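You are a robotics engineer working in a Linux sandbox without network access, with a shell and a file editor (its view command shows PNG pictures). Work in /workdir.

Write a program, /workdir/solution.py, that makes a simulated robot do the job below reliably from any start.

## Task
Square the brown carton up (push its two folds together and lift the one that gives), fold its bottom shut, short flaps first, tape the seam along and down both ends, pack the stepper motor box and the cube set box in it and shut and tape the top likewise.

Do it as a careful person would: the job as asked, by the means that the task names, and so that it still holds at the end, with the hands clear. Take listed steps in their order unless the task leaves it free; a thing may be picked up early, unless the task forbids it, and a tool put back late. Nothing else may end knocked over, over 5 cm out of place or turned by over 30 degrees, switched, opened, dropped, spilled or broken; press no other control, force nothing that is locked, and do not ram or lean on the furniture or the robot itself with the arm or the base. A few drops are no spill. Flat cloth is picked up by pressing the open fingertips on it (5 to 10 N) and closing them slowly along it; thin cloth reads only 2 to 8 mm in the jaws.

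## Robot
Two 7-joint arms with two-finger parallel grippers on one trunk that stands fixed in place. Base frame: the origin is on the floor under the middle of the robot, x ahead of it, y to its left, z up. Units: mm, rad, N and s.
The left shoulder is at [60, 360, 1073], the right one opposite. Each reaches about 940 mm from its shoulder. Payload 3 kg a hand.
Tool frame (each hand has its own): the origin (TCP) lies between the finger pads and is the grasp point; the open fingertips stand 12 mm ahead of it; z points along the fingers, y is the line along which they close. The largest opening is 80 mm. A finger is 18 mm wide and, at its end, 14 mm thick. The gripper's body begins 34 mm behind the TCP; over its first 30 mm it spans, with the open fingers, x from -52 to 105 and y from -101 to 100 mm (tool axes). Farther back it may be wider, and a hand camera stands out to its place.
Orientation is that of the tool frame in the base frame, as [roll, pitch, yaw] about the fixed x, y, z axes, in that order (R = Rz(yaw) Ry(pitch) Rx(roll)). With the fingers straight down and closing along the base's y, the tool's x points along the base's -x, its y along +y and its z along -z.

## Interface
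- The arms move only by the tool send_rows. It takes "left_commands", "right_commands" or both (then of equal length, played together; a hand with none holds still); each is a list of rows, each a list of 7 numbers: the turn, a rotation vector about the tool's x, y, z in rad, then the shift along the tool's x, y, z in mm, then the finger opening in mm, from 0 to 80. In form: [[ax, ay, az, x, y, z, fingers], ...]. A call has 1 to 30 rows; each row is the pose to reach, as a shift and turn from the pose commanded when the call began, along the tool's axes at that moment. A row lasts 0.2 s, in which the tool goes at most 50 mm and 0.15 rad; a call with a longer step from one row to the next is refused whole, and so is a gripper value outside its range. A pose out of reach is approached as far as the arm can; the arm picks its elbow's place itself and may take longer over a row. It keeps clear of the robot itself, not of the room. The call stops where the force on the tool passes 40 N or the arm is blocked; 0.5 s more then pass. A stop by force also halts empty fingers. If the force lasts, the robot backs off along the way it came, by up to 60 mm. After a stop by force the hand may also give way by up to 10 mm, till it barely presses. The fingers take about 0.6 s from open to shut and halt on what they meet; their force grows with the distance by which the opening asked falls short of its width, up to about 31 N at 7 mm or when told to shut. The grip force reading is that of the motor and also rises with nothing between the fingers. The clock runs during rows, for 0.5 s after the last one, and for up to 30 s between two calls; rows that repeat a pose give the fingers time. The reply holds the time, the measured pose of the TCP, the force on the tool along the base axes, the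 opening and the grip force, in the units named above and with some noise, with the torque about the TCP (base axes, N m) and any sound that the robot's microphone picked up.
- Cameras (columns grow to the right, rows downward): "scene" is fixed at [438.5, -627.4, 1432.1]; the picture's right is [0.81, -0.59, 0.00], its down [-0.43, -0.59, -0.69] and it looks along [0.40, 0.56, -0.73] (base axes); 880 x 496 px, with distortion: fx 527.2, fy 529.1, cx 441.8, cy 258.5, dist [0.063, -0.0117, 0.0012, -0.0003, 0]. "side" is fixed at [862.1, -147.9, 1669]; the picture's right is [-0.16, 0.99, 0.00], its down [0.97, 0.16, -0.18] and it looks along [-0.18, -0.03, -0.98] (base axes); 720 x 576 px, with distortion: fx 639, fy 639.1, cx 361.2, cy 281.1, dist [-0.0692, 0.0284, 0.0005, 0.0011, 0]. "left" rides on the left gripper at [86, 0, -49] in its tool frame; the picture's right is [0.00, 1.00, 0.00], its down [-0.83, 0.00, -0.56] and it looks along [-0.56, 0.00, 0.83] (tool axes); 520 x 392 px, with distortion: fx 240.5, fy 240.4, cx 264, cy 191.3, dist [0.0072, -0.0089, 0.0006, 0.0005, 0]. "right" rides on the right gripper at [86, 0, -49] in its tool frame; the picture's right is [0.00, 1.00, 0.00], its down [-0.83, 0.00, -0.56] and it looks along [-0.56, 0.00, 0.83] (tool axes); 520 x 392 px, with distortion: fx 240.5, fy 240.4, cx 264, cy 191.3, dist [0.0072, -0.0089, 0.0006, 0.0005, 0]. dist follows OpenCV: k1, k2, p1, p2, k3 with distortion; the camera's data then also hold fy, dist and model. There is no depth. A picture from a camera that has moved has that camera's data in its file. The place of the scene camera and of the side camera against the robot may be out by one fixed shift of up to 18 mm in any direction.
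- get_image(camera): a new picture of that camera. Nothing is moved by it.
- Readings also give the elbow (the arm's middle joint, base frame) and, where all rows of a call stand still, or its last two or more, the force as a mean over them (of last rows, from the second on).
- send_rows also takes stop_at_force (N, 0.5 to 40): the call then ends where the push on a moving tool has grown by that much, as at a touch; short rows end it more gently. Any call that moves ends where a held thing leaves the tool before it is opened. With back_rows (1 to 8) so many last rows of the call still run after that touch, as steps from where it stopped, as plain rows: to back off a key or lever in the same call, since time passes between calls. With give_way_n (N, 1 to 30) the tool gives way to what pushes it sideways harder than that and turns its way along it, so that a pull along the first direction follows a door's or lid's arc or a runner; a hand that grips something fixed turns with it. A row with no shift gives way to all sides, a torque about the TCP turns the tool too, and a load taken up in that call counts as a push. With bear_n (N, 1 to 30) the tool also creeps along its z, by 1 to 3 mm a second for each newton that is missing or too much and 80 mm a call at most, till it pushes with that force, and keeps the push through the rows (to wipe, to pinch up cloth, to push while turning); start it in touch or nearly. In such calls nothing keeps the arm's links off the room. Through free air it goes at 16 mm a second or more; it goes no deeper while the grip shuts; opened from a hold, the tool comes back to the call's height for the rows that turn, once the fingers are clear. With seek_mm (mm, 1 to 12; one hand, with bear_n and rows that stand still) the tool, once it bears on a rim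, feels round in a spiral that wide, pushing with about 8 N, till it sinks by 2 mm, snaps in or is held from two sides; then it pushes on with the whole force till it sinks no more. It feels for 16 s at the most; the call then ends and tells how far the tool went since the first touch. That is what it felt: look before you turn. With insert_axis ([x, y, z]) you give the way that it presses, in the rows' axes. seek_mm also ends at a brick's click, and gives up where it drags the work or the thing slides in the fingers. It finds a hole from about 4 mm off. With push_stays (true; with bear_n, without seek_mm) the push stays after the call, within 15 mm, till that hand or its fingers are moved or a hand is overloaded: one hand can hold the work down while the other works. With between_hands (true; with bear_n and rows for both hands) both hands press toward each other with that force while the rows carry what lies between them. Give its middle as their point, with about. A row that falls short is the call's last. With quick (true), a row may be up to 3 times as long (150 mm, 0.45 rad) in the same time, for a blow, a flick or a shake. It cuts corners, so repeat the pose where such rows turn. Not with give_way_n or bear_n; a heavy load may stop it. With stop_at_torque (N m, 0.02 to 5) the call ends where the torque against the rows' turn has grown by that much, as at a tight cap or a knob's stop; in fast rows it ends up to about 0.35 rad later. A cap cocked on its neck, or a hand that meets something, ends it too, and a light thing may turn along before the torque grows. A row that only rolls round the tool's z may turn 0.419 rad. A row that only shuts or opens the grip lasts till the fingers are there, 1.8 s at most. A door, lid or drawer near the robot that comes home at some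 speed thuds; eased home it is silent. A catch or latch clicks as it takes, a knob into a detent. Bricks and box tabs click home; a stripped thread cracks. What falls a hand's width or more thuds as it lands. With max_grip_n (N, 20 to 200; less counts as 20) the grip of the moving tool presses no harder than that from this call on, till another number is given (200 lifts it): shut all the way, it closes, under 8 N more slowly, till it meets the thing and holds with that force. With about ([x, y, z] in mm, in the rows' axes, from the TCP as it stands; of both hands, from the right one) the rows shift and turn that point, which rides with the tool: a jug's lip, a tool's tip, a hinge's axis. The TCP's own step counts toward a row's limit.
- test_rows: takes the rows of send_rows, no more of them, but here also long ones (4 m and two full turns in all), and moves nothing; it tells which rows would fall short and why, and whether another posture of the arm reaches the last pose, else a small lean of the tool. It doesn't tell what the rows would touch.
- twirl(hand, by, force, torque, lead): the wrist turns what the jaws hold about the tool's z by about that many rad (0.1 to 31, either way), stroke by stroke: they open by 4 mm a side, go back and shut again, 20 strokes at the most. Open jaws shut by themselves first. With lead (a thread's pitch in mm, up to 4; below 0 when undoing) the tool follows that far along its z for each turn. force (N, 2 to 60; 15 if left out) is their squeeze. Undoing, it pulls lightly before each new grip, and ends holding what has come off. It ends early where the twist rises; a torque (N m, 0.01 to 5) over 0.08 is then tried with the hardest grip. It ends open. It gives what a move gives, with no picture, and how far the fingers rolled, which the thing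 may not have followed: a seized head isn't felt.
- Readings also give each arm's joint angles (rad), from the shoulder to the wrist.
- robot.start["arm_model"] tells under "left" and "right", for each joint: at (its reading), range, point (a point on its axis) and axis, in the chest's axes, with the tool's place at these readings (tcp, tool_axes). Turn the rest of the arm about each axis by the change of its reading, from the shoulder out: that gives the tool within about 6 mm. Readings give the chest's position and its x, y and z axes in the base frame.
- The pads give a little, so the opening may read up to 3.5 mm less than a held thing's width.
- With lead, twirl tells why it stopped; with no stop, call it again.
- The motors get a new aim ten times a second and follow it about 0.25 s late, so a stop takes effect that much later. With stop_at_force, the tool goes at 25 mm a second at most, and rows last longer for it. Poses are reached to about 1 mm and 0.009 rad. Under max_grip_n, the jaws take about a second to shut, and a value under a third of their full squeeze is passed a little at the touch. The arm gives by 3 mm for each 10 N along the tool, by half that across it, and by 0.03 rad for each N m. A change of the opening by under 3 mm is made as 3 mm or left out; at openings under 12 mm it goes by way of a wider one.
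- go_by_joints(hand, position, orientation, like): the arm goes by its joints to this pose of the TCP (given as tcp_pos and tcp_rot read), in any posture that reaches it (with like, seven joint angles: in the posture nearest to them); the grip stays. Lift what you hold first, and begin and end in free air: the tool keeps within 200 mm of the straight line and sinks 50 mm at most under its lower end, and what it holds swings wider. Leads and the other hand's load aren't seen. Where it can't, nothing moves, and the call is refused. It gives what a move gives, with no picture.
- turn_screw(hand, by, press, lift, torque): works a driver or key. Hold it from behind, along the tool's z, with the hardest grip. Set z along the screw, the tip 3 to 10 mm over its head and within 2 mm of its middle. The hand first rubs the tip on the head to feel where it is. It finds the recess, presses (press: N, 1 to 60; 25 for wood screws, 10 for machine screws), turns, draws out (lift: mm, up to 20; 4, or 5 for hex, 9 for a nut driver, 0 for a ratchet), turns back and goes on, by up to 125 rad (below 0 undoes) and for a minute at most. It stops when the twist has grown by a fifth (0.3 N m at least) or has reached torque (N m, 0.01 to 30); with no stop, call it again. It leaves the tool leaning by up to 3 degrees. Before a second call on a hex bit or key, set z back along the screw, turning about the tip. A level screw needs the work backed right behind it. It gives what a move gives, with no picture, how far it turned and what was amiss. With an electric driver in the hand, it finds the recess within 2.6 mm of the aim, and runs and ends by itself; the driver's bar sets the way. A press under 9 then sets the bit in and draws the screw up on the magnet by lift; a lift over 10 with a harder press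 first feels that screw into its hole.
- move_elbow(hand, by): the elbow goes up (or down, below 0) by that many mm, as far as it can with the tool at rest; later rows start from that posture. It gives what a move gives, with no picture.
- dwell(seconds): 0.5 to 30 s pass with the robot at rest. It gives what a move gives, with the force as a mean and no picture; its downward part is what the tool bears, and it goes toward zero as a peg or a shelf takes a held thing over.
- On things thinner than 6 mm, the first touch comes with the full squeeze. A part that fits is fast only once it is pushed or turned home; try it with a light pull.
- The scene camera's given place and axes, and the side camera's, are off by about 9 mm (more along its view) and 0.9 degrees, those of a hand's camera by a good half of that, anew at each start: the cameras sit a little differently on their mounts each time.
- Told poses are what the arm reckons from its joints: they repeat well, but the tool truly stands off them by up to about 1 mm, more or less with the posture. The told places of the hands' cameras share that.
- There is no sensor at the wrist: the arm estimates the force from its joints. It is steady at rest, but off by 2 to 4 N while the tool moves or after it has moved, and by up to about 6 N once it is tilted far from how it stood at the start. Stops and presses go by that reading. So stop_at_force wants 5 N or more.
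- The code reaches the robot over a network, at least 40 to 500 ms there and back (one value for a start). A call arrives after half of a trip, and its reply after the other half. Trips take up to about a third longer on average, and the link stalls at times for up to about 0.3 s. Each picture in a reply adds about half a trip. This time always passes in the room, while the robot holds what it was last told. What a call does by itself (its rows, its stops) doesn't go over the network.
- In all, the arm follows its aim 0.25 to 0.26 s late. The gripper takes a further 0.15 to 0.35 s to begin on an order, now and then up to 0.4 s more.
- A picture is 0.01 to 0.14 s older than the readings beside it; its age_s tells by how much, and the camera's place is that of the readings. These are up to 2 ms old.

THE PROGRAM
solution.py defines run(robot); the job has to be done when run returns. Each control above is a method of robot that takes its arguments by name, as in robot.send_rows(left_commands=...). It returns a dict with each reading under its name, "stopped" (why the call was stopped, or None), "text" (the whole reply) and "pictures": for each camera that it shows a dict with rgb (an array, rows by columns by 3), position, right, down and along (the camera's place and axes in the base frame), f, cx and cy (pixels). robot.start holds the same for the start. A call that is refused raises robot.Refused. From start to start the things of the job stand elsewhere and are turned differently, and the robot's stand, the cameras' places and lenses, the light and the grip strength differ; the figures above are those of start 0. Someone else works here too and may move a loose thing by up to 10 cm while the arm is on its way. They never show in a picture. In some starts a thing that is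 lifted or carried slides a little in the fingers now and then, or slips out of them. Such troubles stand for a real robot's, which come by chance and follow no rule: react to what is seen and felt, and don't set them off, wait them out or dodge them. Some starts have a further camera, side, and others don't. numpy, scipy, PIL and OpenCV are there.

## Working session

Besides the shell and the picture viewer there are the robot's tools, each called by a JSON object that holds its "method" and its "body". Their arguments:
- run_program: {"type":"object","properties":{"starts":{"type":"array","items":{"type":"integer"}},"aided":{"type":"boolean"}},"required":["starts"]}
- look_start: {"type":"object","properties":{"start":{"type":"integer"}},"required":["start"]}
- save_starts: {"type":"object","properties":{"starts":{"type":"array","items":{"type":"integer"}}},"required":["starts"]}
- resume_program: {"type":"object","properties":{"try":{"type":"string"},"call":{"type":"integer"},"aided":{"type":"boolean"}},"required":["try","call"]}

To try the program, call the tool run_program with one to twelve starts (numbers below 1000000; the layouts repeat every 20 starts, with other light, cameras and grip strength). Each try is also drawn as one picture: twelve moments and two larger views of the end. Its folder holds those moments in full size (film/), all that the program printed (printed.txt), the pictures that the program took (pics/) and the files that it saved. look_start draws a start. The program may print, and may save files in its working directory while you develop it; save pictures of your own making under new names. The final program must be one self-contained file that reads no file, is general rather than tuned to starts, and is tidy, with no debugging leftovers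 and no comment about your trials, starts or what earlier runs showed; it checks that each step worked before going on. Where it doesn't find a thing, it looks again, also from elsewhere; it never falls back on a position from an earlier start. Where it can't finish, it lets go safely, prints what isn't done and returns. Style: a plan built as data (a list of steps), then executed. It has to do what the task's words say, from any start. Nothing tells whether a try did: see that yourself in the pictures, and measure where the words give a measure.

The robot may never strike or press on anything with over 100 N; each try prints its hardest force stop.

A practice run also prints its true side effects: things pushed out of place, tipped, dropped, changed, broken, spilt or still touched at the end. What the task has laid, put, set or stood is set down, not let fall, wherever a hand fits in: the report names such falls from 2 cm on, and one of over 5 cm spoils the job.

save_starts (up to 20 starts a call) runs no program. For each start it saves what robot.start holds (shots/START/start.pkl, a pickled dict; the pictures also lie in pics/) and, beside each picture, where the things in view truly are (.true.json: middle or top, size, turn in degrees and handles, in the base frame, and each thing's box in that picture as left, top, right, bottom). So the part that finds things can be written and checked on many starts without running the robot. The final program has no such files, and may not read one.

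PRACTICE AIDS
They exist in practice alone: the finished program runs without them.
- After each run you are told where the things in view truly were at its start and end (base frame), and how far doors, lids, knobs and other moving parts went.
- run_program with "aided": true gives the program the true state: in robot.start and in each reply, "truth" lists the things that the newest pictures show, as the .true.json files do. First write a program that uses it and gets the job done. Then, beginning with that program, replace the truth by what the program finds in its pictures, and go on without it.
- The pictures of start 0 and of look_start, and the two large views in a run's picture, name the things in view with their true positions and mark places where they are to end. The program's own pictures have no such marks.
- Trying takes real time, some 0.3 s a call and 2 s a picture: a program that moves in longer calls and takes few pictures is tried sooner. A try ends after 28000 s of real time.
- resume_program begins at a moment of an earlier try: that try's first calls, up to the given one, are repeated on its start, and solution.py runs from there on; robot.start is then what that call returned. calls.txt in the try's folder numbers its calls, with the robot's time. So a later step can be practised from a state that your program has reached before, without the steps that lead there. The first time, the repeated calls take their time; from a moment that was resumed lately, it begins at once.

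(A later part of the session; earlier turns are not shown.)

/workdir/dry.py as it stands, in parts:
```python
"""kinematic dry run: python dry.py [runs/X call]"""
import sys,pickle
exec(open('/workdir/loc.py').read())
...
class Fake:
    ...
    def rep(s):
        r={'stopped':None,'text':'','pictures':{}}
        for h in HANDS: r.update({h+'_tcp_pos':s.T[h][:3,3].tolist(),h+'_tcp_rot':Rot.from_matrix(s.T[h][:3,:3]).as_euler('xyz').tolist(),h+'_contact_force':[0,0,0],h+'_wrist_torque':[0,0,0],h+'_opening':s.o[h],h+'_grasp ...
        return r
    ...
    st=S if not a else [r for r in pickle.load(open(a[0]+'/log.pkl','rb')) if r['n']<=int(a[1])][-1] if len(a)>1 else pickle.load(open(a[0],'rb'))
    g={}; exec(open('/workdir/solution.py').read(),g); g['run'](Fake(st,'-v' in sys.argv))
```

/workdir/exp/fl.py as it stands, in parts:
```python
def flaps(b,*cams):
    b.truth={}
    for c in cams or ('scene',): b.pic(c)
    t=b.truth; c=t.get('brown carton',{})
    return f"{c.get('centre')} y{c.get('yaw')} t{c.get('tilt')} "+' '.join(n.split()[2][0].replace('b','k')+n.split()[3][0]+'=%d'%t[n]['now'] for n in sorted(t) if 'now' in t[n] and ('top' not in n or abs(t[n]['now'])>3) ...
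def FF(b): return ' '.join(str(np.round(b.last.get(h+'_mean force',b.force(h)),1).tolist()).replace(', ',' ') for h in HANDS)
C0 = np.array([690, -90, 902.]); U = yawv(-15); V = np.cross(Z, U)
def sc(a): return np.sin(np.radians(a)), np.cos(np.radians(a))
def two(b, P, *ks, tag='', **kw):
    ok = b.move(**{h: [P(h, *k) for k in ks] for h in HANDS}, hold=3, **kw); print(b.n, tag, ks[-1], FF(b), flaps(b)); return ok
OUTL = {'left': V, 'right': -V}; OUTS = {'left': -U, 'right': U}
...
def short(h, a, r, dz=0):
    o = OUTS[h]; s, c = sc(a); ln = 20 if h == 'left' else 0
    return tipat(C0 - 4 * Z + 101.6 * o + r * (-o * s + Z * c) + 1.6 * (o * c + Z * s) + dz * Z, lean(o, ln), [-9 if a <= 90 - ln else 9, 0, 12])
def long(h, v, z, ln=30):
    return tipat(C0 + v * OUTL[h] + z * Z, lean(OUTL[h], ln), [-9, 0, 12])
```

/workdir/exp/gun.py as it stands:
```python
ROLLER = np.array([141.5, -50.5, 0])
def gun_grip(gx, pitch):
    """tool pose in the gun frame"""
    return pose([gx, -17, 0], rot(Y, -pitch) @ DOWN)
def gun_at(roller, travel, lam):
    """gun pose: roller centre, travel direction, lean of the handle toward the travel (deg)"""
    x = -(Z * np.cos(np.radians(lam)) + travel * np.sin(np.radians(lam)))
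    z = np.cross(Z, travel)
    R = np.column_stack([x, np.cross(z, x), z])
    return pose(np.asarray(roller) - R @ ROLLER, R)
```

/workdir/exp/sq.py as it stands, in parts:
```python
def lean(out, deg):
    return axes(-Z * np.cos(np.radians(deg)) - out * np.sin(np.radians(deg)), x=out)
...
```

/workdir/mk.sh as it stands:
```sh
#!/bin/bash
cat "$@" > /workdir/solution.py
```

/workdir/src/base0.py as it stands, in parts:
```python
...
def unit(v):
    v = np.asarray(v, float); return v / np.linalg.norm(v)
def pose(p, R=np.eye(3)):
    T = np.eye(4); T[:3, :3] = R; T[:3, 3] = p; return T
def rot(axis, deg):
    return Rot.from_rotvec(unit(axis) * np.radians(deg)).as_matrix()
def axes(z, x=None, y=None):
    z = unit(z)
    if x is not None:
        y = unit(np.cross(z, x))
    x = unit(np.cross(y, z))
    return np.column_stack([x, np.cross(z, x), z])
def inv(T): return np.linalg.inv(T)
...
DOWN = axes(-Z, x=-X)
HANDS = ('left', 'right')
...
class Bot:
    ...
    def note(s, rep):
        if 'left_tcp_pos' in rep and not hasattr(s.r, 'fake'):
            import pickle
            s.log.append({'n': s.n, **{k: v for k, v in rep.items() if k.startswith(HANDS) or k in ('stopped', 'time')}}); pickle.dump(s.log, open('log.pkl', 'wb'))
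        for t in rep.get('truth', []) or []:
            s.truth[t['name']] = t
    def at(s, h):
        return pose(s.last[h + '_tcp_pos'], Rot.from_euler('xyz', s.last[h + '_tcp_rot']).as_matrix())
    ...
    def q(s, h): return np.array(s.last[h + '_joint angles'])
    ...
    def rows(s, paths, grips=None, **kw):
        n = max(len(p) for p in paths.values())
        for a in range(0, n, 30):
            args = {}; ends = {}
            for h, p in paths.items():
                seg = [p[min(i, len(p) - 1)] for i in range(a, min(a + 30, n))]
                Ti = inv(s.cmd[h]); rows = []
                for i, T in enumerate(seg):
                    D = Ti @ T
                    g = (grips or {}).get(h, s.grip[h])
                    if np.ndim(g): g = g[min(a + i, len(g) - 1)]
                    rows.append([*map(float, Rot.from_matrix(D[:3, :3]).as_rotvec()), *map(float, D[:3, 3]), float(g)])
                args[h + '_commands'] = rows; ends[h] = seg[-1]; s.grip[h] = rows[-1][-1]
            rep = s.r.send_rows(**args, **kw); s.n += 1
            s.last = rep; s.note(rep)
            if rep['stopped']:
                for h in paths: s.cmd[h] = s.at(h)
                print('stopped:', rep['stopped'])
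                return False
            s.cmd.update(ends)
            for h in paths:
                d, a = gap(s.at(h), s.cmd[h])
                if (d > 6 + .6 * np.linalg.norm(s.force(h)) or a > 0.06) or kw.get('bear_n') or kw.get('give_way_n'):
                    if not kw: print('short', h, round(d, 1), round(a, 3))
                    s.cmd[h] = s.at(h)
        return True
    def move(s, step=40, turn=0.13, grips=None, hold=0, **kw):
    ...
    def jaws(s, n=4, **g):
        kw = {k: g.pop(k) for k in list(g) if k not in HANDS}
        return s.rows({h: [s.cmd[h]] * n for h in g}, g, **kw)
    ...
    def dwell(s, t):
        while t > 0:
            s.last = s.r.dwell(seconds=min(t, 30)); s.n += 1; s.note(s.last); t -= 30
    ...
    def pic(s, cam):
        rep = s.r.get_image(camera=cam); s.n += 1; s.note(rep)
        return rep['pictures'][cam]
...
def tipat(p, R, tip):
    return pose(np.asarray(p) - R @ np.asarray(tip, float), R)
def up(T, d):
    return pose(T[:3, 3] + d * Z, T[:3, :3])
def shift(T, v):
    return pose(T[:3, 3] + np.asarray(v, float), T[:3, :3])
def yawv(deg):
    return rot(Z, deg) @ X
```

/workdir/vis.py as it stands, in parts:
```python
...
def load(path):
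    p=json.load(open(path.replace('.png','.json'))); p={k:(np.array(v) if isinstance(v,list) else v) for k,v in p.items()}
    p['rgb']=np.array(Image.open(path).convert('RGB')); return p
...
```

{"method": "resume_program", "body": {"try": "011_start15", "call": 17, "aided": true}}

```text
start 15: the program ran to its end; ended at 199 s after 35 calls; force stops 0; side effects: none; picture: runs/014_start15/film.png
truly, at the start (base frame, mm): brown carton middle [693.0, -51.0, 742.0], turned -97.0 degrees; stepper motor box middle [727.0, 267.0, 765.0], turned -92.0 degrees; brown carton inside top [653.0, -46.0, 813.0], turned -97.0 degrees; cube set box middle [880.0, 78.0, 755.0], turned 52.0 degrees; brown carton back bottom flap middle [595.0, -180.0, 751.0], turned to 0.0 degrees (shut 90.0, open 0.0); brown carton back wall middle [675.0, -190.0, 751.0], turned to 178.0 degrees (shut 90.0, open 0.0); brown carton right wall middle [672.0, -220.0, 744.0], turned to 2.0 degrees (shut 90.0, open 0.0); brown carton back top flap middle [756.0, -200.0, 751.0], turned to 0.0 degrees (shut 90.0, open 0.0); brown carton front bottom flap middle [612.0, -41.0, 742.0], turned to 0.0 degrees (shut 90.0, open 0.0); brown carton right top flap middle [749.0, -229.0, 744.0], turned to -0.0 degrees (shut 90.0, open 0.0); brown carton left bottom flap middle [619.0, -12.0, 748.0], turned to 0.0 degrees (shut 90.0, open 0.0); brown carton left wall middle [696.0, -21.0, 748.0], turned to 2.0 degrees (shut 90.0, open 0.0); brown carton front top flap middle [773.0, -61.0, 742.0], turned to 0.0 degrees (shut 90.0, open 0.0); brown carton left top flap middle [773.0, -31.0, 748.0], turned to 0.0 degrees (shut 90.0, open 0.0)
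truly, at the end (base frame, mm): brown carton middle [712.0, -21.0, 856.0], turned 165.0 degrees; stepper motor box middle [727.0, 267.0, 765.0], turned -92.0 degrees; brown carton inside top [693.0, -91.0, 896.0], turned 165.0 degrees; cube set box middle [880.0, 78.0, 755.0], turned 52.0 degrees; brown carton left bottom flap middle [758.0, -108.0, 905.0], turned to 78.5 degrees (shut 90.0, open 0.0); brown carton right bottom flap middle [630.0, -73.0, 902.0], turned to 83.1 degrees (shut 90.0, open 0.0); brown carton left wall middle [792.0, -117.0, 856.0], turned to 90.2 degrees (shut 90.0, open 0.0); brown carton right wall middle [595.0, -65.0, 856.0], turned to 90.2 degrees (shut 90.0, open 0.0); brown carton front bottom flap middle [717.0, -3.0, 932.0], turned to -32.9 degrees (shut 90.0, open 0.0); brown carton back bottom flap middle [671.0, -179.0, 932.0], turned to -32.4 degrees (shut 90.0, open 0.0); brown carton back wall middle [676.0, -160.0, 856.0], turned to 89.8 degrees (shut 90.0, open 0.0); brown carton left top flap middle [792.0, -117.0, 779.0], turned to 0.0 degrees (shut 90.0, open 0.0); brown carton right top flap middle [595.0, -64.0, 779.0], turned to 0.0 degrees (shut 90.0, open 0.0); brown carton front top flap middle [712.0, -22.0, 775.0], turned to 1.0 degrees (shut 90.0, open 0.0); brown carton back top flap middle [676.0, -160.0, 775.0], turned to 0.0 degrees (shut 90.0, open 0.0); carton leaflet middle [1095.0, -169.0, 873.0], turned -91.0 degrees
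truly, parts that move: brown carton back bottom flap turns from 90 (shut) to 0 (open) degrees: 0 at the start, -57.5 to 0 on the way, -32.4 at the end; brown carton back wall turns from 90 (shut) to 0 (open) degrees: 178 at the start, 89.3 to 178 on the way, 89.8 at the end; brown carton right wall turns from 90 (shut) to 0 (open) degrees: 2 at the start, 2 to 90.7 on the way, 90.2 at the end; brown carton back top flap turns from 90 (shut) to 0 (open) degrees: 0 at the start, -0.4 to 1.3 on the way, 0 at the end; brown carton front bottom flap turns from 90 (shut) to 0 (open) degrees: 0 at the start, -58.3 to 0.1 on the way, -32.9 at the end; brown carton right top flap turns from 90 (shut) to 0 (open) degrees: -0 at the start, -0 to -0 on the way, 0 at the end; brown carton left bottom flap turns from 90 (shut) to 0 (open) degrees: 0 at the start, 0 to 143.2 on the way, 78.5 at the end; brown carton left wall turns from 90 (shut) to 0 (open) degrees: 2 at the start, 2 to 90.7 on the way, 90.2 at the end
[721.0, -25.0, 856.0] y165.0 t90 kb=0 fb=0 lb=0 lw=79 rb=0 rw=79
25  (60, 55) [-1.1 -5.5 0.4] [0.7 5.0 3.4] [721.0, -24.0, 856.0] y165.0 t90 kb=-56 fb=-56 lb=0 lw=82 rb=0 rw=82
28  (10, 55) [-0.3 0.8 -2.0] [-1.1 -0.9 -1.9] [721.0, -24.0, 856.0] y165.0 t90 kb=-32 fb=-32 lb=0 lw=82 rb=0 rw=82
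30  (60, 55) [0.3 -5.4 0.5] [-0.4 4.5 1.3] [720.0, -24.0, 856.0] y165.0 t90 kb=-57 fb=-58 lb=0 lw=82 rb=0 rw=82
34  (10, 55, 50) [0.6 -0.2 -2.5] [-1.1 0.0 -2.8] [720.0, -24.0, 856.0] y164.0 t90 kb=-32 fb=-32 lb=0 lw=82 rb=0 rw=82
37  (-10, 55) [0.5 0.2 -0.9] [-2.1 -1.0 -1.6] [720.0, -24.0, 856.0] y164.0 t90 kb=-32 fb=-32 lb=0 lw=82 rb=0 rw=82
39  (90, 36) [-1.7 -1.4 3.9] [0.0 1.4 4.8] [715.0, -23.0, 856.0] y164.0 t90 kb=-32 fb=-32 lb=86 lw=90 rb=85 rw=90
41  (25, 55) [2.2 -0.5 -2.3] [-1.2 -0.8 -3.5] [709.0, -21.0, 856.0] y164.0 t90 kb=-32 fb=-32 lb=43 lw=90 rb=43 rw=90
43  (135, 34) [-0.0 1.0 11.3] [2.3 -2.2 7.1] [711.0, -22.0, 856.0] y164.0 t90 kb=-45 fb=-45 lb=128 lw=89 rb=125 rw=89
45  (50, 50) [0.4 -1.0 -2.3] [-1.6 0.4 -2.4] [715.0, -23.0, 856.0] y165.0 t90 kb=-32 fb=-32 lb=68 lw=89 rb=66 rw=89
47  (135, 30) [-0.3 1.7 9.6] [-0.4 -0.5 6.2] [713.0, -22.0, 856.0] y165.0 t90 kb=-41 fb=-41 lb=123 lw=89 rb=129 rw=89
stopped: stopped in row 8 (right hand): the force on the tool changed by as much as was asked; the commanded pose now lies on the row's line, as far along as the tool got
49  (165, 40) [1.8 -0.2 3.4] [-5.4 0.1 3.8] [714.0, -21.0, 856.0] y165.0 t90 kb=-53 fb=-54 lb=143 lw=89 rb=154 rw=89
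51 [712.0, -21.0, 856.0] y165.0 t90 kb=-32 fb=-32 lb=78 lw=90 rb=83 rw=90
```

```bash
cd /workdir
grep -l gun_grip exp/*.py; cat exp/e8.py | head -40; python - <<'E'
import json,glob
for f in glob.glob('/workdir/shots/15/pics/*.true.json'):
    for x in json.load(open(f))['things']:
        if 'gun' in x['name'] or 'tape' in x['name']: print(x)
E
```

```text
exp/e8.py
exp/gun.py
def run(robot):
    b = Bot(robot)
    G = pose([850, -500, 769], rot(Z, 8)); g = gun_grip(-46, 0)
    def gs(tag, cams=('left',)):
        b.truth = {}
        for c in cams: b.pic(c)
        t = b.truth.get('red tape gun', {}); Gc = b.at('right') @ inv(g)
        r = b.last
        print(b.n, tag, r['right_contact_force'], r['right_wrist_torque'], r['right_opening'], r['right_grasp_force'], 'roller', (Gc @ [*ROLLER, 1])[:3].round(), 'dG', np.round(np.array(t.get('centre', [np.nan]*3)) - Gc[:3, 3]), [l for l in r['text'].split('\n') if 'sound' in l or 'hear' in l])
    b.move(right=up(G @ g, 100), grips={'right': 50}); b.move(right=G @ g, step=20); b.jaws(right=0, n=5); gs('grip', ('right',))
    b.move(right=up(G @ g, 30), step=10, hold=2); gs('lift', ('right',))
    b.move(right=up(G @ g, 150)); gs('lift', ('right','side'))
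    t = yawv(150); p0 = np.array([740., 90, 752]); n = np.cross(Z, t)
    def at(s, z, lam): return gun_at(p0 + s * t + z * Z, t, lam) @ g
    b.move(left=look_pose(p0 + 50 * t - n * 210 + [0, 0, 130], p0 + 50 * t + 30 * Z, -Z), right=[up(G @ g, 250)])
    b.move(right=at(0, 120, 0)); b.move(right=at(0, 20, 0), step=20, hold=2); gs('above', ('left', 'right', 'scene'))
    b.move(right=at(0, -20, 0), step=3, stop_at_force=6); gs('touch')
    z0 = ((b.at('right') @ inv(g)) @ [*ROLLER, 1])[2] - 752; print(z0)
    b.move(right=at(0, z0 - 4, 0), step=3, hold=2); gs('press')
    for s in (10, 40, 80):
        b.move(right=at(s, z0 - 4, 0), step=5, hold=2); gs(f's{s}')
    b.move(right=at(110, z0 + 30, 0), step=5, hold=2); gs('up', ('left','right'))
    for lam in (-30, -60, -80):
        b.move(right=at(130, z0 + 70, lam), step=15, hold=2); gs(f'lam{lam}')
    b.move(right=at(150, z0 + 90, -80), step=5, hold=2); gs('pull', ('left','right'))
```

```bash
cd /workdir; cat >> exp/fl.py <<'E'
def hold(u, z, v=0, ln=25): return tipat(C0 + u * U + v * V + z * Z, lean(-U, ln), [9, 0, 12])
def side(u, z, v=50, ln=35): return tipat(C0 + u * U + v * V + z * Z, axes(-Z * sc(ln)[1] - V * sc(ln)[0], x=V), [9, 0, 12])
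GG = gun_grip(-46, 0)
def gp(s, z, lam): return gun_at(C0 - s * U + z * Z, -U, lam) @ GG
def gs(b, tag, *cams):
    b.truth = {}
    for c in cams: b.pic(c)
    r = b.last; Gc = b.at('right') @ inv(GG); p = (Gc @ [*ROLLER, 1])[:3] - C0; t = b.truth.get('red tape gun', {})
    F = np.array(r.get('right_mean force', r['right_contact_force'])); c = b.truth.get('brown carton', {})
    print(b.n, tag, 'F', np.round([-F @ U, F @ V, F[2]], 1), 'tq', np.round(np.array(r['right_wrist_torque']) @ V, 2), 'o', r['right_opening'], 'rol', np.round([-p @ U, p @ V, p[2]], 1), 'L', r['left_contact_force'],
          *(['dG', np.round(np.array(t['centre']) - Gc[:3, 3])] if t else []), *([c['centre'], c['yaw']] if c else []), *[l for l in r['text'].split('\n') if 'sound' in l or 'hear' in l], *[n for n in b.truth if 'tape' in n and n != 'red tape gun'])
E
cat > exp/e14.py <<'E'
N0=51
def run(robot):
    b = Bot(robot); b.grip={'left':0,'right':0}; C0[:2]=694,-90.5
    way={'left':[C0+50*V-100*U+100*Z,C0+120*V-50*U+100*Z],'right':[C0-50*V+100*U+95*Z,C0-120*V+50*U+100*Z]}
    b.move(**{h:[pose(way[h][0],axes(-Z,x=OUTL[h]+2*OUTS[h])),pose(way[h][1],axes(-Z,x=2*OUTL[h]+OUTS[h])),long(h,135,80),long(h,125,35)] for h in HANDS},grips={'left':50,'right':50})
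    def arc(h,a,r):
        s,c=sc(a); return long(h,71.6-r*s+1.6*c,r*c+1.6*s)
    two(b,long,(95,42),(73,50),step=8); two(b,arc,(10,50),step=4); two(b,arc,(20,50),step=4); two(b,arc,(40,48),step=4); two(b,arc,(70,44),(90,40),step=4); two(b,arc,(94,40),step=4)
    b.move(**{h:[arc(h,60,44),long(h,80,50),long(h,110,100)] for h in HANDS},step=15); print(b.n,flaps(b,'scene','side'))
    G = pose([850, -500, 769], rot(Z, 8))
    b.move(left=[pose(C0+60*V-80*U+100*Z,lean(unit(V-U),25)),hold(-75,75)],right=[pose(C0-250*V+120*Z,DOWN),up(G@GG,150)],grips={'left':40,'right':50})
    b.move(left=hold(-75,10),right=up(G@GG,40),step=8,hold=2); print(b.n,FF(b),flaps(b))
    b.move(left=hold(-75,-3),right=G@GG,step=4,hold=3); print(b.n,FF(b),flaps(b))
    b.jaws(right=0,n=5)
    b.move(right=[up(G@GG,30),up(G@GG,200)],step=20)
    b.move(right=[shift(gp(-135,60,0),-150*V),gp(-135,60,0),gp(-135,-60,0)],step=30,hold=3); gs(b,'ready','scene','right'); print(b.q('right'))
    for s in (-118,-114,-110,-106): b.move(right=gp(s,-60,0),step=4,hold=3); gs(b,f's{s}')
    for z in (-50,-30,-6): b.move(right=gp(-108,z,0),step=4,hold=3); gs(b,f'z{z}','scene')
    b.move(right=[gp(-106,4,0),gp(-98,10,0),gp(-85,10,0)],step=4,hold=3); gs(b,'corner','scene','left','right')
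    b.move(right=gp(-40,10,0),step=5,hold=3); gs(b,'top','scene')
    b.move(right=gp(10,10,0),step=5,hold=3); gs(b,'top','scene','left','right','side')
E
./mk.sh src/base0.py exp/sq.py exp/gun.py exp/fl.py exp/e14.py;python dry.py runs/014_start15 51 | grep -E '#|Err|STEP'
```

```text
Traceback (most recent call last):
  File "/workdir/dry.py", line 42, in <module>
    st=S if not a else [r for r in pickle.load(open(a[0]+'/log.pkl','rb')) if r['n']<=int(a[1])][-1] if len(a)>1 else pickle.load(open(a[0],'rb'))
                                               ~~~~^^^^^^^^^^^^^^^^^^^^^^
FileNotFoundError: [Errno 2] No such file or directory: 'runs/014_start15/log.pkl'
```

```bash
cd /workdir; ls runs/014_start15; find / -name 'log.pkl' -mmin -30 2>/dev/null; tail -2 runs/014_start15/calls.txt
```

```text
calls.txt
film
film.png
pics
printed.txt
solution.py
51 199.2 s send_rows
52 199.3 s get_image
```

```bash
cd /workdir; python - <<'E'
s=open('dry.py').read()
s=s.replace("pickle.load(open(a[0]+'/log.pkl','rb'))","json.load(open(a[0]+'/log.json'))").replace("import sys,pickle","import sys,pickle,json,os")
s=s.replace("exec(open('/workdir/solution.py').read(),g); g['run'](Fake(st,'-v' in sys.argv))","exec(open(os.environ.get('SOL','/workdir/solution.py')).read(),g); f=Fake(st,'-v' in sys.argv); g['run'](f); pickle.dump(f.rep(),open('tmp/end.pkl','wb'))")
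open('dry.py','w').write(s)
s=open('src/base0.py').read()
s=s.replace("import pickle","import json").replace("pickle.dump(s.log, open('log.pkl', 'wb'))","f = open('log.json', 'w'); json.dump(s.log, f); f.close()")
open('src/base0.py','w').write(s)
E
SOL=runs/014_start15/solution.py python dry.py tmp/st.pkl >/dev/null; cp tmp/end.pkl tmp/st14.pkl; sed -i 's/N0=51/N0=52/' exp/e14.py; ./mk.sh src/base0.py exp/sq.py exp/gun.py exp/fl.py exp/e14.py; python dry.py tmp/st14.pkl | grep -E '#|Err|STEP'
```

```text
  #24 BAD {'right': (1, 12)} (131, 'cam', 'hand') r m0.00 [ 857. -134. 1030.] [-0.3  1.   0.7  1.2  1.2  1.   1. ]<string>:64: UserWarning: Gimbal lock detected. Setting third angle to zero since it is not possible to uniquely determine all angles.
<sys>:0: UserWarning: Gimbal lock detected. Setting third angle to zero since it is not possible to uniquely determine all angles.
```

```bash
cd /workdir; python - <<'E'
s=open('exp/e14.py').read()
s=s.replace("up(G@GG,200)],step=20)","up(G@GG,100),pose([680,-460,1000],DOWN)],step=25)").replace("[shift(gp(-135,60,0),-150*V),gp(-135,60,0),","[shift(gp(-60,60,0),-200*V),gp(-135,20,0),")
open('exp/e14.py','w').write(s)
E
./mk.sh src/base0.py exp/sq.py exp/gun.py exp/fl.py exp/e14.py; python -W ignore dry.py tmp/st14.pkl | grep -E '#|Err|STEP'
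```

```text
(no output)
```

{"method": "resume_program", "body": {"try": "014_start15", "call": 52, "aided": true}}

```text
start 15: the program ran to its end; ended at 264 s after 48 calls; force stops 6, the hardest at 52 N; side effects: kit carton front bottom is still touched; picture: runs/015_start15/film.png
truly, at the start (base frame, mm): brown carton middle [693.0, -51.0, 742.0], turned -97.0 degrees; stepper motor box middle [727.0, 267.0, 765.0], turned -92.0 degrees; brown carton inside top [653.0, -46.0, 813.0], turned -97.0 degrees; cube set box middle [880.0, 78.0, 755.0], turned 52.0 degrees; brown carton back bottom flap middle [595.0, -180.0, 751.0], turned to 0.0 degrees (shut 90.0, open 0.0); brown carton back wall middle [675.0, -190.0, 751.0], turned to 178.0 degrees (shut 90.0, open 0.0); brown carton right wall middle [672.0, -220.0, 744.0], turned to 2.0 degrees (shut 90.0, open 0.0); brown carton back top flap middle [756.0, -200.0, 751.0], turned to 0.0 degrees (shut 90.0, open 0.0); brown carton front bottom flap middle [612.0, -41.0, 742.0], turned to 0.0 degrees (shut 90.0, open 0.0); brown carton right top flap middle [749.0, -229.0, 744.0], turned to -0.0 degrees (shut 90.0, open 0.0); brown carton left bottom flap middle [619.0, -12.0, 748.0], turned to 0.0 degrees (shut 90.0, open 0.0); brown carton left wall middle [696.0, -21.0, 748.0], turned to 2.0 degrees (shut 90.0, open 0.0); brown carton front top flap middle [773.0, -61.0, 742.0], turned to 0.0 degrees (shut 90.0, open 0.0); brown carton left top flap middle [773.0, -31.0, 748.0], turned to 0.0 degrees (shut 90.0, open 0.0)
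truly, at the end (base frame, mm): brown carton middle [693.0, -33.0, 856.0], turned 176.0 degrees; stepper motor box middle [727.0, 267.0, 765.0], turned -92.0 degrees; brown carton inside top [688.0, -105.0, 896.0], turned 176.0 degrees; cube set box middle [880.0, 78.0, 755.0], turned 52.0 degrees; brown carton right bottom flap middle [622.0, -100.0, 903.0], turned to 83.0 degrees (shut 90.0, open 0.0); brown carton front bottom flap middle [693.0, -38.0, 937.0], turned to 7.8 degrees (shut 90.0, open 0.0); brown carton back bottom flap middle [685.0, -175.0, 938.0], turned to 3.3 degrees (shut 90.0, open 0.0); brown carton right wall middle [587.0, -98.0, 856.0], turned to 90.5 degrees (shut 90.0, open 0.0); brown carton left bottom flap middle [755.0, -110.0, 905.0], turned to 78.4 degrees (shut 90.0, open 0.0); brown carton back wall middle [685.0, -177.0, 857.0], turned to 89.5 degrees (shut 90.0, open 0.0); brown carton right top flap middle [587.0, -98.0, 779.0], turned to 0.0 degrees (shut 90.0, open 0.0); brown carton left wall middle [790.0, -112.0, 857.0], turned to 90.5 degrees (shut 90.0, open 0.0); brown carton front top flap middle [693.0, -34.0, 775.0], turned to 1.6 degrees (shut 90.0, open 0.0); brown carton back top flap middle [685.0, -177.0, 775.0], turned to -0.2 degrees (shut 90.0, open 0.0); brown carton left top flap middle [790.0, -112.0, 779.0], turned to 0.0 degrees (shut 90.0, open 0.0)
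truly, parts that move: brown carton back bottom flap turns from 90 (shut) to 0 (open) degrees: 0 at the start, -57.5 to 16.8 on the way, 3.3 at the end; brown carton back wall turns from 90 (shut) to 0 (open) degrees: 178 at the start, 89.3 to 178 on the way, 89.5 at the end; brown carton right wall turns from 90 (shut) to 0 (open) degrees: 2 at the start, 2 to 90.7 on the way, 90.5 at the end; brown carton back top flap turns from 90 (shut) to 0 (open) degrees: 0 at the start, -1.3 to 1.3 on the way, -0.2 at the end; brown carton front bottom flap turns from 90 (shut) to 0 (open) degrees: 0 at the start, -58.3 to 15.7 on the way, 7.8 at the end; brown carton right top flap turns from 90 (shut) to 0 (open) degrees: -0 at the start, -0 to -0 on the way, 0 at the end; brown carton left bottom flap turns from 90 (shut) to 0 (open) degrees: 0 at the start, 0 to 143.2 on the way, 78.4 at the end; brown carton left wall turns from 90 (shut) to 0 (open) degrees: 2 at the start, 2 to 90.7 on the way, 90.5 at the end
ssed its limit at 41 N (the readings are from after the stop); the commanded pose is now the measured one
62  (90, 40) [2.2 3.9 -2.3] [-2.4 -4.2 1.5] [723.0, -18.0, 856.0] y165.0 t90 kb=15 fb=15 lb=78 lw=90 rb=83 rw=90
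stopped: stopped in row 7 (right hand): the force on the tool passed its limit at 44 N (the readings are from after the stop); the commanded pose is now the measured one
64  (94, 40) [1.0 5.5 0.2] [-3.1 -5.0 0.9] [725.0, -17.0, 856.0] y165.0 t90 kb=15 fb=15 lb=78 lw=90 rb=83 rw=90
stopped: stopped in row 3 (right hand): the force on the tool passed its limit at 52 N (the readings are from after the stop); the commanded pose is now the measured one
66 [724.0, -17.0, 856.0] y165.0 t90 kb=14 fb=15 lb=78 lw=90 rb=83 rw=90
stopped: stopped in row 13 (left hand): the force on the tool passed its limit at 45 N (the readings are from after the stop); the commanded pose is now the measured one
70 [1.1 -0.8 4.0] [-0.8 -0.4 -0.1] [692.0, -35.0, 856.0] y176.0 t90 kb=3 fb=6 lb=78 lw=90 rb=82 rw=90
stopped: stopped in row 10 (left hand): the force on the tool passed its limit at 42 N (the readings are from after the stop); the commanded pose is now the measured one
72 [1.5 -1.3 5.6] [-0.8 -2.0 -0.4] [693.0, -32.0, 856.0] y176.0 t90 kb=3 fb=10 lb=78 lw=90 rb=83 rw=90
79 ready F [0.4 2.9 0.9] tq -0.01 o 0.0 rol [-1.362e+02 -1.000e-01 -6.000e+01] L [1.0, -0.6, 5.4] [693.0, -34.0, 856.0] 176.0
[-0.579  1.372  1.281  1.25   0.522  0.723  1.258]
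80 s-118 F [-1.2  2.  -0.1] tq 0.03 o 0.0 rol [-119.3    0.5  -60.1] L [1.2, -0.5, 5.8]
81 s-114 F [-1.1  2.9 -0.3] tq -0.03 o 0.0 rol [-115.3    0.3  -60.4] L [0.8, -0.5, 5.7]
82 s-110 F [-1.5  2.3 -0.5] tq -0.03 o 0.0 rol [-111.1    0.3  -60.3] L [1.1, -0.3, 5.4]
83 s-106 F [-1.   2.9 -1.4] tq -0.04 o 0.0 rol [-107.3    0.3  -60.1] L [0.9, 0.0, 5.4]
85 z-50 F [-0.2  2.9 -2. ] tq -0.04 o 0.0 rol [-108.7    0.5  -50. ] L [1.1, -0.6, 5.5] [693.0, -33.0, 856.0] 176.0
87 z-30 F [-1.1  2.5 -0.6] tq 0.01 o 0.0 rol [-109.1    0.4  -29.9] L [1.2, -0.4, 5.5] [693.0, -33.0, 856.0] 176.0
89 z-6 F [-1.7  2.1 -0.6] tq 0.01 o 0.0 rol [-109.5    0.3   -6.2] L [1.1, -0.2, 5.5] [693.0, -33.0, 856.0] 176.0
93 corner F [-2.3  1.6 -0.4] tq 0.08 o 0.0 rol [-85.7   0.4  10.2] L [1.1, -0.3, 5.7] [693.0, -33.0, 856.0] 176.0
95 top F [-2.5  3.   0.4] tq -0.02 o 0.0 rol [-41.    0.2  10.2] L [1.1, -0.4, 5.8] [693.0, -33.0, 856.0] 176.0
100 top F [-2.1  2.8  0. ] tq -0.05 o 0.0 rol [ 9.   0.4 10.3] L [0.8, -0.4, 5.6] [693.0, -33.0, 856.0] 176.0
```

```bash
cd /workdir
python - <<'E'
s=open('src/base0.py').read()
s=s.replace("                print('stopped:', rep['stopped'])\n","                print('stopped:', rep['stopped'][:90])\n                if 'stop_at_force' not in kw: raise SystemExit\n")
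open('src/base0.py','w').write(s)
s=open('exp/e14.py').read()
i=s.index("    G = pose([850")
head='''N0=46
def arc(h,a,r):
    s,c=sc(a); return long(h,71.6-r*s+1.6*c,r*c+1.6*s)
def run(robot):
    try: go(robot)
    except SystemExit: pass
def go(robot):
    b = Bot(robot); b.grip={'left':0,'right':0}; C0[:2]=694,-91
    def mid(z): return tipat(C0+50*V+z*Z,axes(-Z,x=V),[0,0,12])
    b.move(left=[up(b.cmd['left'],60),pose(C0+50*V-70*U+100*Z,axes(-Z,x=V-U)),mid(85),mid(85)],right=[up(b.cmd['right'],60),pose(C0-70*V+90*U+95*Z,axes(-Z,x=U-V)),long('right',135,85),long('right',125,35)],grips={'left':80,'right':50})
    b.move(left=[mid(35),mid(-6)],step=10,hold=2); print(b.n,FF(b),flaps(b))
    b.move(right=[long('right',95,42),long('right',73,50),arc('right',20,50),arc('right',45,48),arc('right',70,44),arc('right',93,40)],step=8,hold=2); print(b.n,FF(b),flaps(b))
    b.move(left=[mid(85),long('left',135,85),long('left',125,35)],grips={'left':50},step=20); print(b.n,FF(b),flaps(b))
    b.move(left=[long('left',95,42),long('left',73,50),arc('left',20,50),arc('left',45,48),arc('left',70,44),arc('left',93,40)],step=8,hold=2); print(b.n,FF(b),flaps(b))
    b.move(**{h:[arc(h,60,44),long(h,80,50),long(h,110,100)] for h in HANDS},step=15); print(b.n,flaps(b,'scene','side'))
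'''
open('exp/e15.py','w').write(head+s[i:])
E
grep -n -A1 '^4[4-6] ' runs/014_start15/calls.txt | head -5; ./mk.sh src/base0.py exp/sq.py exp/gun.py exp/fl.py exp/e15.py; python -W ignore dry.py tmp/st14.pkl | grep -E '#|Err|STEP'
```

```text
44:44 189.4 s get_image
45:45 192.2 s send_rows
46:46 192.2 s get_image
47-47 195.0 s send_rows
  #4  {} (23, 'cam', 'cam') r m0.94 [ 682. -135.  907.] [-0.2  0.5  0.5  2.   0.4  0.5 -1.4]
  #6  {} (23, 'cam', 'cam') l m0.27 [730.  43. 943.] [ 0.1  0.7  0.3  1.4  0.4  1.  -1.7]
```

{"method": "resume_program", "body": {"try": "014_start15", "call": 46, "aided": true}}

```text
start 15: the program ran to its end; ended at 263 s after 44 calls; force stops 0; side effects: kit carton back bottom is still touched; kit carton right bottom is still touched; kit gun is still touched; picture: runs/016_start15/film.png
truly, at the start (base frame, mm): brown carton middle [693.0, -51.0, 742.0], turned -97.0 degrees; stepper motor box middle [727.0, 267.0, 765.0], turned -92.0 degrees; brown carton inside top [653.0, -46.0, 813.0], turned -97.0 degrees; cube set box middle [880.0, 78.0, 755.0], turned 52.0 degrees; brown carton back bottom flap middle [595.0, -180.0, 751.0], turned to 0.0 degrees (shut 90.0, open 0.0); brown carton back wall middle [675.0, -190.0, 751.0], turned to 178.0 degrees (shut 90.0, open 0.0); brown carton right wall middle [672.0, -220.0, 744.0], turned to 2.0 degrees (shut 90.0, open 0.0); brown carton back top flap middle [756.0, -200.0, 751.0], turned to 0.0 degrees (shut 90.0, open 0.0); brown carton front bottom flap middle [612.0, -41.0, 742.0], turned to 0.0 degrees (shut 90.0, open 0.0); brown carton right top flap middle [749.0, -229.0, 744.0], turned to -0.0 degrees (shut 90.0, open 0.0); brown carton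 left bottom flap middle [619.0, -12.0, 748.0], turned to 0.0 degrees (shut 90.0, open 0.0); brown carton left wall middle [696.0, -21.0, 748.0], turned to 2.0 degrees (shut 90.0, open 0.0); brown carton front top flap middle [773.0, -61.0, 742.0], turned to 0.0 degrees (shut 90.0, open 0.0); brown carton left top flap middle [773.0, -31.0, 748.0], turned to 0.0 degrees (shut 90.0, open 0.0)
truly, at the end (base frame, mm): brown carton middle [723.0, 24.0, 857.0], turned 167.0 degrees; stepper motor box middle [727.0, 267.0, 765.0], turned -92.0 degrees; brown carton inside top [706.0, -46.0, 896.0], turned 167.0 degrees; cube set box middle [880.0, 78.0, 755.0], turned 52.0 degrees; brown carton right bottom flap middle [637.0, -31.0, 908.0], turned to 74.4 degrees (shut 90.0, open 0.0); red tape gun middle [734.0, -102.0, 1054.0], turned -133.0 degrees; brown carton back bottom flap middle [677.0, -140.0, 926.0], turned to -48.2 degrees (shut 90.0, open 0.0); brown carton right wall middle [604.0, -22.0, 856.0], turned to 87.2 degrees (shut 90.0, open 0.0); brown carton back wall middle [683.0, -114.0, 856.0], turned to 92.8 degrees (shut 90.0, open 0.0); brown carton left bottom flap middle [770.0, -60.0, 912.0], turned to 67.9 degrees (shut 90.0, open 0.0); brown carton front bottom flap middle [727.0, 41.0, 933.0], turned to -29.5 degrees (shut 90.0, open 0.0); brown carton right top flap middle [604.0, -21.0, 779.0], turned to 0.0 degrees (shut 90.0, open 0.0); brown carton back top flap middle [683.0, -113.0, 775.0], turned to 2.4 degrees (shut 90.0, open 0.0); brown carton left wall middle [802.0, -69.0, 857.0], turned to 87.2 degrees (shut 90.0, open 0.0); brown carton front top flap middle [723.0, 24.0, 775.0], turned to 0.6 degrees (shut 90.0, open 0.0); brown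 carton left top flap middle [802.0, -69.0, 779.0], turned to 0.0 degrees (shut 90.0, open 0.0)
truly, parts that move: brown carton back bottom flap turns from 90 (shut) to 0 (open) degrees: 0 at the start, -57.5 to 0 on the way, -48.2 at the end; brown carton back wall turns from 90 (shut) to 0 (open) degrees: 178 at the start, 89.3 to 178 on the way, 92.8 at the end; brown carton right wall turns from 90 (shut) to 0 (open) degrees: 2 at the start, 2 to 90.7 on the way, 87.2 at the end; brown carton back top flap turns from 90 (shut) to 0 (open) degrees: 0 at the start, -2.9 to 17 on the way, 2.4 at the end; brown carton front bottom flap turns from 90 (shut) to 0 (open) degrees: 0 at the start, -58.3 to 0.1 on the way, -29.5 at the end; brown carton right top flap turns from 90 (shut) to 0 (open) degrees: -0 at the start, -0 to -0 on the way, 0 at the end; brown carton left bottom flap turns from 90 (shut) to 0 (open) degrees: 0 at the start, 0 to 128.6 on the way, 67.9 at the end; brown carton left wall turns from 90 (shut) to 0 (open) degrees: 2 at the start, 2 to 90.7 on the way, 87.2 at the end
48 [0.5 -0.4 3.3] [-0.3 0.2 -0.3] [716.0, -23.0, 856.0] y165.0 t90 kb=-32 fb=-32 lb=92 lw=89 rb=92 rw=89
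50 [2.0 2.5 2.0] [-3.0 -4.5 15.7] [728.0, 21.0, 856.0] y165.0 t90 kb=-12 fb=-32 ft=5 lb=93 lw=87 rb=92 rw=87
52 [1.3 0.6 -2.0] [-1.5 0.1 3.0] [734.0, 41.0, 856.0] y165.0 t90 kb=-30 fb=-32 lb=67 lw=86 rb=66 rw=86
54 [1.9 11.7 23.2] [-6.7 -10.1 10.4] [728.0, 16.0, 856.0] y165.0 t91 kb=-9 kt=17 fb=-40 ft=-5 lb=82 lw=86 rb=82 rw=86
56 [727.0, 18.0, 856.0] y165.0 t90 kb=-20 kt=3 fb=-29 lb=68 lw=86 rb=66 rw=86
60 [-2.1 -1.7 7.8] [-2.8 -2.5 1.7] [729.0, 22.0, 856.0] y165.0 t90 kb=-39 fb=-29 lb=67 lw=86 rb=66 rw=86
62 [-1.0 -0.4 16.4] [-1.7 -1.3 0.4] [729.0, 21.0, 857.0] y165.0 t90 kb=-46 fb=-29 lb=67 lw=86 rb=70 rw=86
69 ready F [-1.   1.7 -2.7] tq 0.06 o 21.8 rol [-135.1    0.   -60.4] L [0.0, 0.0, 14.1] dG [ 1. -1.  1.] [728.0, 24.0, 857.0] 167.0
[-0.606  1.454  1.372  1.264  0.363  0.695  1.33 ]
70 s-118 F [-1.1  2.3 -4.6] tq 0.0 o 21.8 rol [-118.    -0.3  -60.3] L [0.0, 0.1, 13.8]
71 s-114 F [-1.6  2.  -3.7] tq -0.0 o 21.8 rol [-1.142e+02  1.000e-01 -6.010e+01] L [0.0, 0.0, 14.2]
72 s-110 F [-2.8  2.3 -4.3] tq -0.21 o 21.8 rol [-111.5    0.   -60.4] L [0.0, 0.2, 14.4]
73 s-106 F [-4.7  2.6 -5.1] tq -0.52 o 21.8 rol [-110.4   -0.4  -60.5] L [-1.7, 0.5, 14.3]
75 z-50 F [-2.4  2.6 -6.3] tq -0.3 o 21.8 rol [-110.6   -0.4  -50. ] L [-1.4, 0.3, 14.2] dG [ 1. -0.  1.] [726.0, 24.0, 857.0] 167.0
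77 z-30 F [-2.6  4.9 -5.1] tq -0.42 o 21.8 rol [-110.7    0.2  -30.6] L [-1.2, 0.3, 14.0] dG [ 1. -1.  1.] [726.0, 24.0, 857.0] 167.0
79 z-6 F [-3.8  2.7 -6. ] tq -0.34 o 21.8 rol [-110.3   -0.2   -6.3] L [-1.4, 0.4, 13.9] dG [ 1. -1.  1.] [725.0, 24.0, 857.0] 167.0
83 corner F [-5.6  3.3  0.5] tq 0.21 o 21.8 rol [-84.3   1.1  10.8] L [-0.7, -0.4, 13.5] dG [ 0. -1.  1.] [724.0, 23.0, 857.0] 167.0
85 top F [-0.8  4.4 -3.6] tq 0.09 o 21.8 rol [-39.7  -0.7  10.5] L [-0.8, -0.4, 13.6] dG [ 1. -1.  1.] [723.0, 24.0, 857.0] 167.0
90 top F [-1.6  2.3 -3.3] tq 0.07 o 21.8 rol [10.5 -0.1  9.9] L [-0.7, 0.2, 13.5] dG [ 1. -1.  1.] [723.0, 24.0, 857.0] 167.0
```

```bash
cd /workdir
python - <<'E'
s=open('exp/e14.py').read()
i=s.index("    G = pose([850")
head='''N0=48
def arc(h,a,r):
    s,c=sc(a); return long(h,71.6-r*s+1.6*c,r*c+1.6*s)
def run(robot):
    try: go(robot)
    except SystemExit: pass
def go(robot):
    b = Bot(robot); b.grip={'left':0,'right':0}; C0[:2]=693,-91
    two(b,short,(150,31),(168,32),step=3); b.dwell(25); print(FF(b),flaps(b))
    b.move(**{h:[short(h,130,28),short(h,90,30),short(h,90,30,80)] for h in HANDS},step=15); print(b.n,flaps(b))
    way={'left':[C0+50*V-100*U+100*Z,C0+120*V-50*U+100*Z],'right':[C0-50*V+100*U+95*Z,C0-120*V+50*U+100*Z]}
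    b.move(**{h:[pose(way[h][0],axes(-Z,x=OUTL[h]+2*OUTS[h])),pose(way[h][1],axes(-Z,x=2*OUTL[h]+OUTS[h])),long(h,135,80),long(h,125,35)] for h in HANDS},grips={'left':50,'right':50})
    two(b,long,(95,48),(73,58),step=8); two(b,arc,(20,56),(40,52),step=4); two(b,arc,(70,44),(94,40),step=6)
    b.move(**{h:[arc(h,60,44),long(h,80,50),long(h,110,100)] for h in HANDS},step=15); print(b.n,flaps(b,'scene','side'))
    t=b.truth; C0[:2]=((np.array(t['brown carton']['centre'])+t['brown carton back wall']['centre'])/2)[:2]; print(C0)
'''
open('exp/e16.py','w').write(head+s[i:])
s=open('exp/fl.py').read().replace("def gs(b","np.set_printoptions(suppress=True)\ndef gs(b")
open('exp/fl.py','w').write(s)
E
./mk.sh src/base0.py exp/sq.py exp/gun.py exp/fl.py exp/e16.py
```

```text
(no output)
```

{"method": "resume_program", "body": {"try": "014_start15", "call": 48, "aided": true}}

```text
start 15: the program ran to its end; ended at 253 s after 20 calls; force stops 1, the hardest at 44 N; side effects: kit carton front bottom is still touched; kit carton back bottom is still touched; picture: runs/017_start15/film.png
truly, at the start (base frame, mm): brown carton middle [693.0, -51.0, 742.0], turned -97.0 degrees; stepper motor box middle [727.0, 267.0, 765.0], turned -92.0 degrees; brown carton inside top [653.0, -46.0, 813.0], turned -97.0 degrees; cube set box middle [880.0, 78.0, 755.0], turned 52.0 degrees; brown carton back bottom flap middle [595.0, -180.0, 751.0], turned to 0.0 degrees (shut 90.0, open 0.0); brown carton back wall middle [675.0, -190.0, 751.0], turned to 178.0 degrees (shut 90.0, open 0.0); brown carton right wall middle [672.0, -220.0, 744.0], turned to 2.0 degrees (shut 90.0, open 0.0); brown carton back top flap middle [756.0, -200.0, 751.0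], turned to 0.0 degrees (shut 90.0, open 0.0); brown carton front bottom flap middle [612.0, -41.0, 742.0], turned to 0.0 degrees (shut 90.0, open 0.0); brown carton right top flap middle [749.0, -229.0, 744.0], turned to -0.0 degrees (shut 90.0, open 0.0); brown carton left bottom flap middle [619.0, -12.0, 748.0], turned to 0.0 degrees (shut 90.0, open 0.0); brown carton left wall middle [696.0, -21.0, 748.0], turned to 2.0 degrees (shut 90.0, open 0.0); brown carton front top flap middle [773.0, -61.0, 742.0], turned to 0.0 degrees (shut 90.0, open 0.0); brown carton left top flap middle [773.0, -31.0, 748.0], turned to 0.0 degrees (shut 90.0, open 0.0)
truly, at the end (base frame, mm): brown carton middle [732.0, -20.0, 856.0], turned 162.0 degrees; stepper motor box middle [727.0, 267.0, 765.0], turned -92.0 degrees; brown carton inside top [709.0, -89.0, 896.0], turned 162.0 degrees; cube set box middle [880.0, 78.0, 755.0], turned 52.0 degrees; brown carton right bottom flap middle [643.0, -69.0, 895.0], turned to 95.5 degrees (shut 90.0, open 0.0); red tape gun middle [850.0, -500.0, 769.0], turned 8.0 degrees; brown carton back bottom flap middle [682.0, -153.0, 938.0], turned to 3.8 degrees (shut 90.0, open 0.0); brown carton right wall middle [609.0, -56.0, 856.0], turned to 87.2 degrees (shut 90.0, open 0.0); brown carton front bottom flap middle [721.0, -52.0, 914.0], turned to 70.5 degrees (shut 90.0, open 0.0); brown carton back wall middle [681.0, -155.0, 856.0], turned to 92.8 degrees (shut 90.0, open 0.0); brown carton left bottom flap middle [770.0, -107.0, 895.0], turned to 95.9 degrees (shut 90.0, open 0.0); brown carton right top flap middle [610.0, -56.0, 779.0], turned to 0.0 degrees (shut 90.0, open 0.0); brown carton back top flap middle [681.0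, -154.0, 775.0], turned to 1.4 degrees (shut 90.0, open 0.0); brown carton left wall middle [803.0, -119.0, 857.0], turned to 87.2 degrees (shut 90.0, open 0.0); brown carton front top flap middle [732.0, -21.0, 775.0], turned to 0.6 degrees (shut 90.0, open 0.0); brown carton left top flap middle [803.0, -119.0, 779.0], turned to 0.0 degrees (shut 90.0, open 0.0)
truly, parts that move: brown carton back bottom flap turns from 90 (shut) to 0 (open) degrees: 0 at the start, -58 to 18.7 on the way, 3.8 at the end; brown carton back wall turns from 90 (shut) to 0 (open) degrees: 178 at the start, 90.4 to 178 on the way, 92.8 at the end; brown carton right wall turns from 90 (shut) to 0 (open) degrees: 2 at the start, 2 to 89.6 on the way, 87.2 at the end; brown carton back top flap turns from 90 (shut) to 0 (open) degrees: 0 at the start, -4.5 to 1.9 on the way, 1.4 at the end; brown carton front bottom flap turns from 90 (shut) to 0 (open) degrees: 0 at the start, -58.3 to 90.5 on the way, 70.5 at the end; brown carton right top flap turns from 90 (shut) to 0 (open) degrees: -0 at the start, -0 to -0 on the way, 0 at the end; brown carton left bottom flap turns from 90 (shut) to 0 (open) degrees: 0 at the start, 0 to 158.2 on the way, 95.9 at the end; brown carton left wall turns from 90 (shut) to 0 (open) degrees: 2 at the start, 2 to 89.6 on the way, 87.2 at the end
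49  (168, 32) [15.0 -3.7 14.0] [-15.0 1.3 14.6] [714.0, -20.0, 856.0] y165.0 t90 kb=-57 fb=-58 lb=157 lw=89 rb=157 rw=89
[14.8 -3.7 13.9] [-14.1 1.6 14.2] [714.0, -20.0, 856.0] y165.0 t90 kb=-58 fb=-58 lb=158 lw=89 rb=157 rw=89
53 [722.0, -24.0, 856.0] y165.0 t90 kb=-32 fb=-32 lb=96 lw=89 rb=96 rw=89
56  (73, 58) [2.3 5.9 -3.7] [-3.8 -6.1 -0.8] [726.0, -30.0, 884.0] y165.0 t83 kb=-21 fb=0 lb=96 lw=88 rb=95 rw=88
58  (40, 52) [2.8 5.2 -1.0] [-1.4 -8.8 0.2] [732.0, -12.0, 855.0] y165.0 t82 kb=18 fb=63 ft=3 lb=95 lw=87 rb=95 rw=87
60  (94, 40) [-3.6 13.2 26.3] [-3.5 -11.7 14.7] [738.0, 10.0, 855.0] y165.0 t89 kb=5 kt=-4 fb=90 ft=12 lb=96 lw=87 rb=95 rw=87
62 [727.0, -25.0, 856.0] y164.0 t90 kb=3 fb=48 lb=96 lw=87 rb=95 rw=87
[704.5 -93.5 902. ]
short left 17.7 0.061
66 [-5.4 1.8 36.4] [0.2 -0.3 1.2] [731.0, -19.0, 857.0] y162.0 t90 kb=4 fb=69 lb=96 lw=87 rb=95 rw=87
stopped: stopped in row 2 (left hand): the force on the tool passed its limit at 44 N (the readings
```

```bash
cd /workdir
cat >> exp/fl.py <<'E'
def fold(h, a):
    s, c = sc(a); ln = np.interp(a, [20, 90], [15, 28])
    if a < -15:
        d = np.interp(a, [-50, -15], [11, 18]); return long(h, 73.2 - 70.5 * s - d * np.tan(np.radians(15)), 70.5 * c - d, 15)
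    r = np.interp(a, [-15, 95], [52, 38]); return long(h, 71.6 - r * s + 1.6 * c, r * c + 1.6 * s, ln)
E
python - <<'E'
s=open('exp/e14.py').read()
i=s.index("    G = pose([850")
head='''N0=54
def run(robot):
    try: go(robot)
    except SystemExit: pass
def go(robot):
    b = Bot(robot); b.grip={'left':0,'right':0}; C0[:2]=702,-93.5
    way={'left':[C0+50*V-100*U+100*Z,C0+120*V-50*U+100*Z],'right':[C0-50*V+90*U+95*Z,C0-120*V+50*U+100*Z]}
    b.move(**{h:[pose(way[h][0],axes(-Z,x=OUTL[h]+2*OUTS[h])),pose(way[h][1],axes(-Z,x=2*OUTL[h]+OUTS[h])),long(h,135,80,15),long(h,135,35,15)] for h in HANDS},grips={'left':50,'right':50})
    two(b,fold,(-50,),(-35,),(-25,),(-15,),(0,),step=8); two(b,fold,(20,),(40,),(60,),(80,),(95,),step=6); b.dwell(15)
    b.move(**{h:[fold(h,60),long(h,80,50),long(h,110,100)] for h in HANDS},step=15); print(b.n,flaps(b,'scene','side'))
    t=b.truth; C0[:2]=((np.array(t['brown carton']['centre'])+t['brown carton back wall']['centre'])/2)[:2]; print(C0)
    if t['brown carton back bottom flap']['now']<40: return
'''
open('exp/e17.py','w').write(head+s[i:])
E
./mk.sh src/base0.py exp/sq.py exp/gun.py exp/fl.py exp/e17.py;  python -W ignore dry.py runs/017_start15 54 2>&1| grep -E '#|Err|STEP'
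```

```text
FileNotFoundError: [Errno 2] No such file or directory: 'runs/017_start15/log.json'
```

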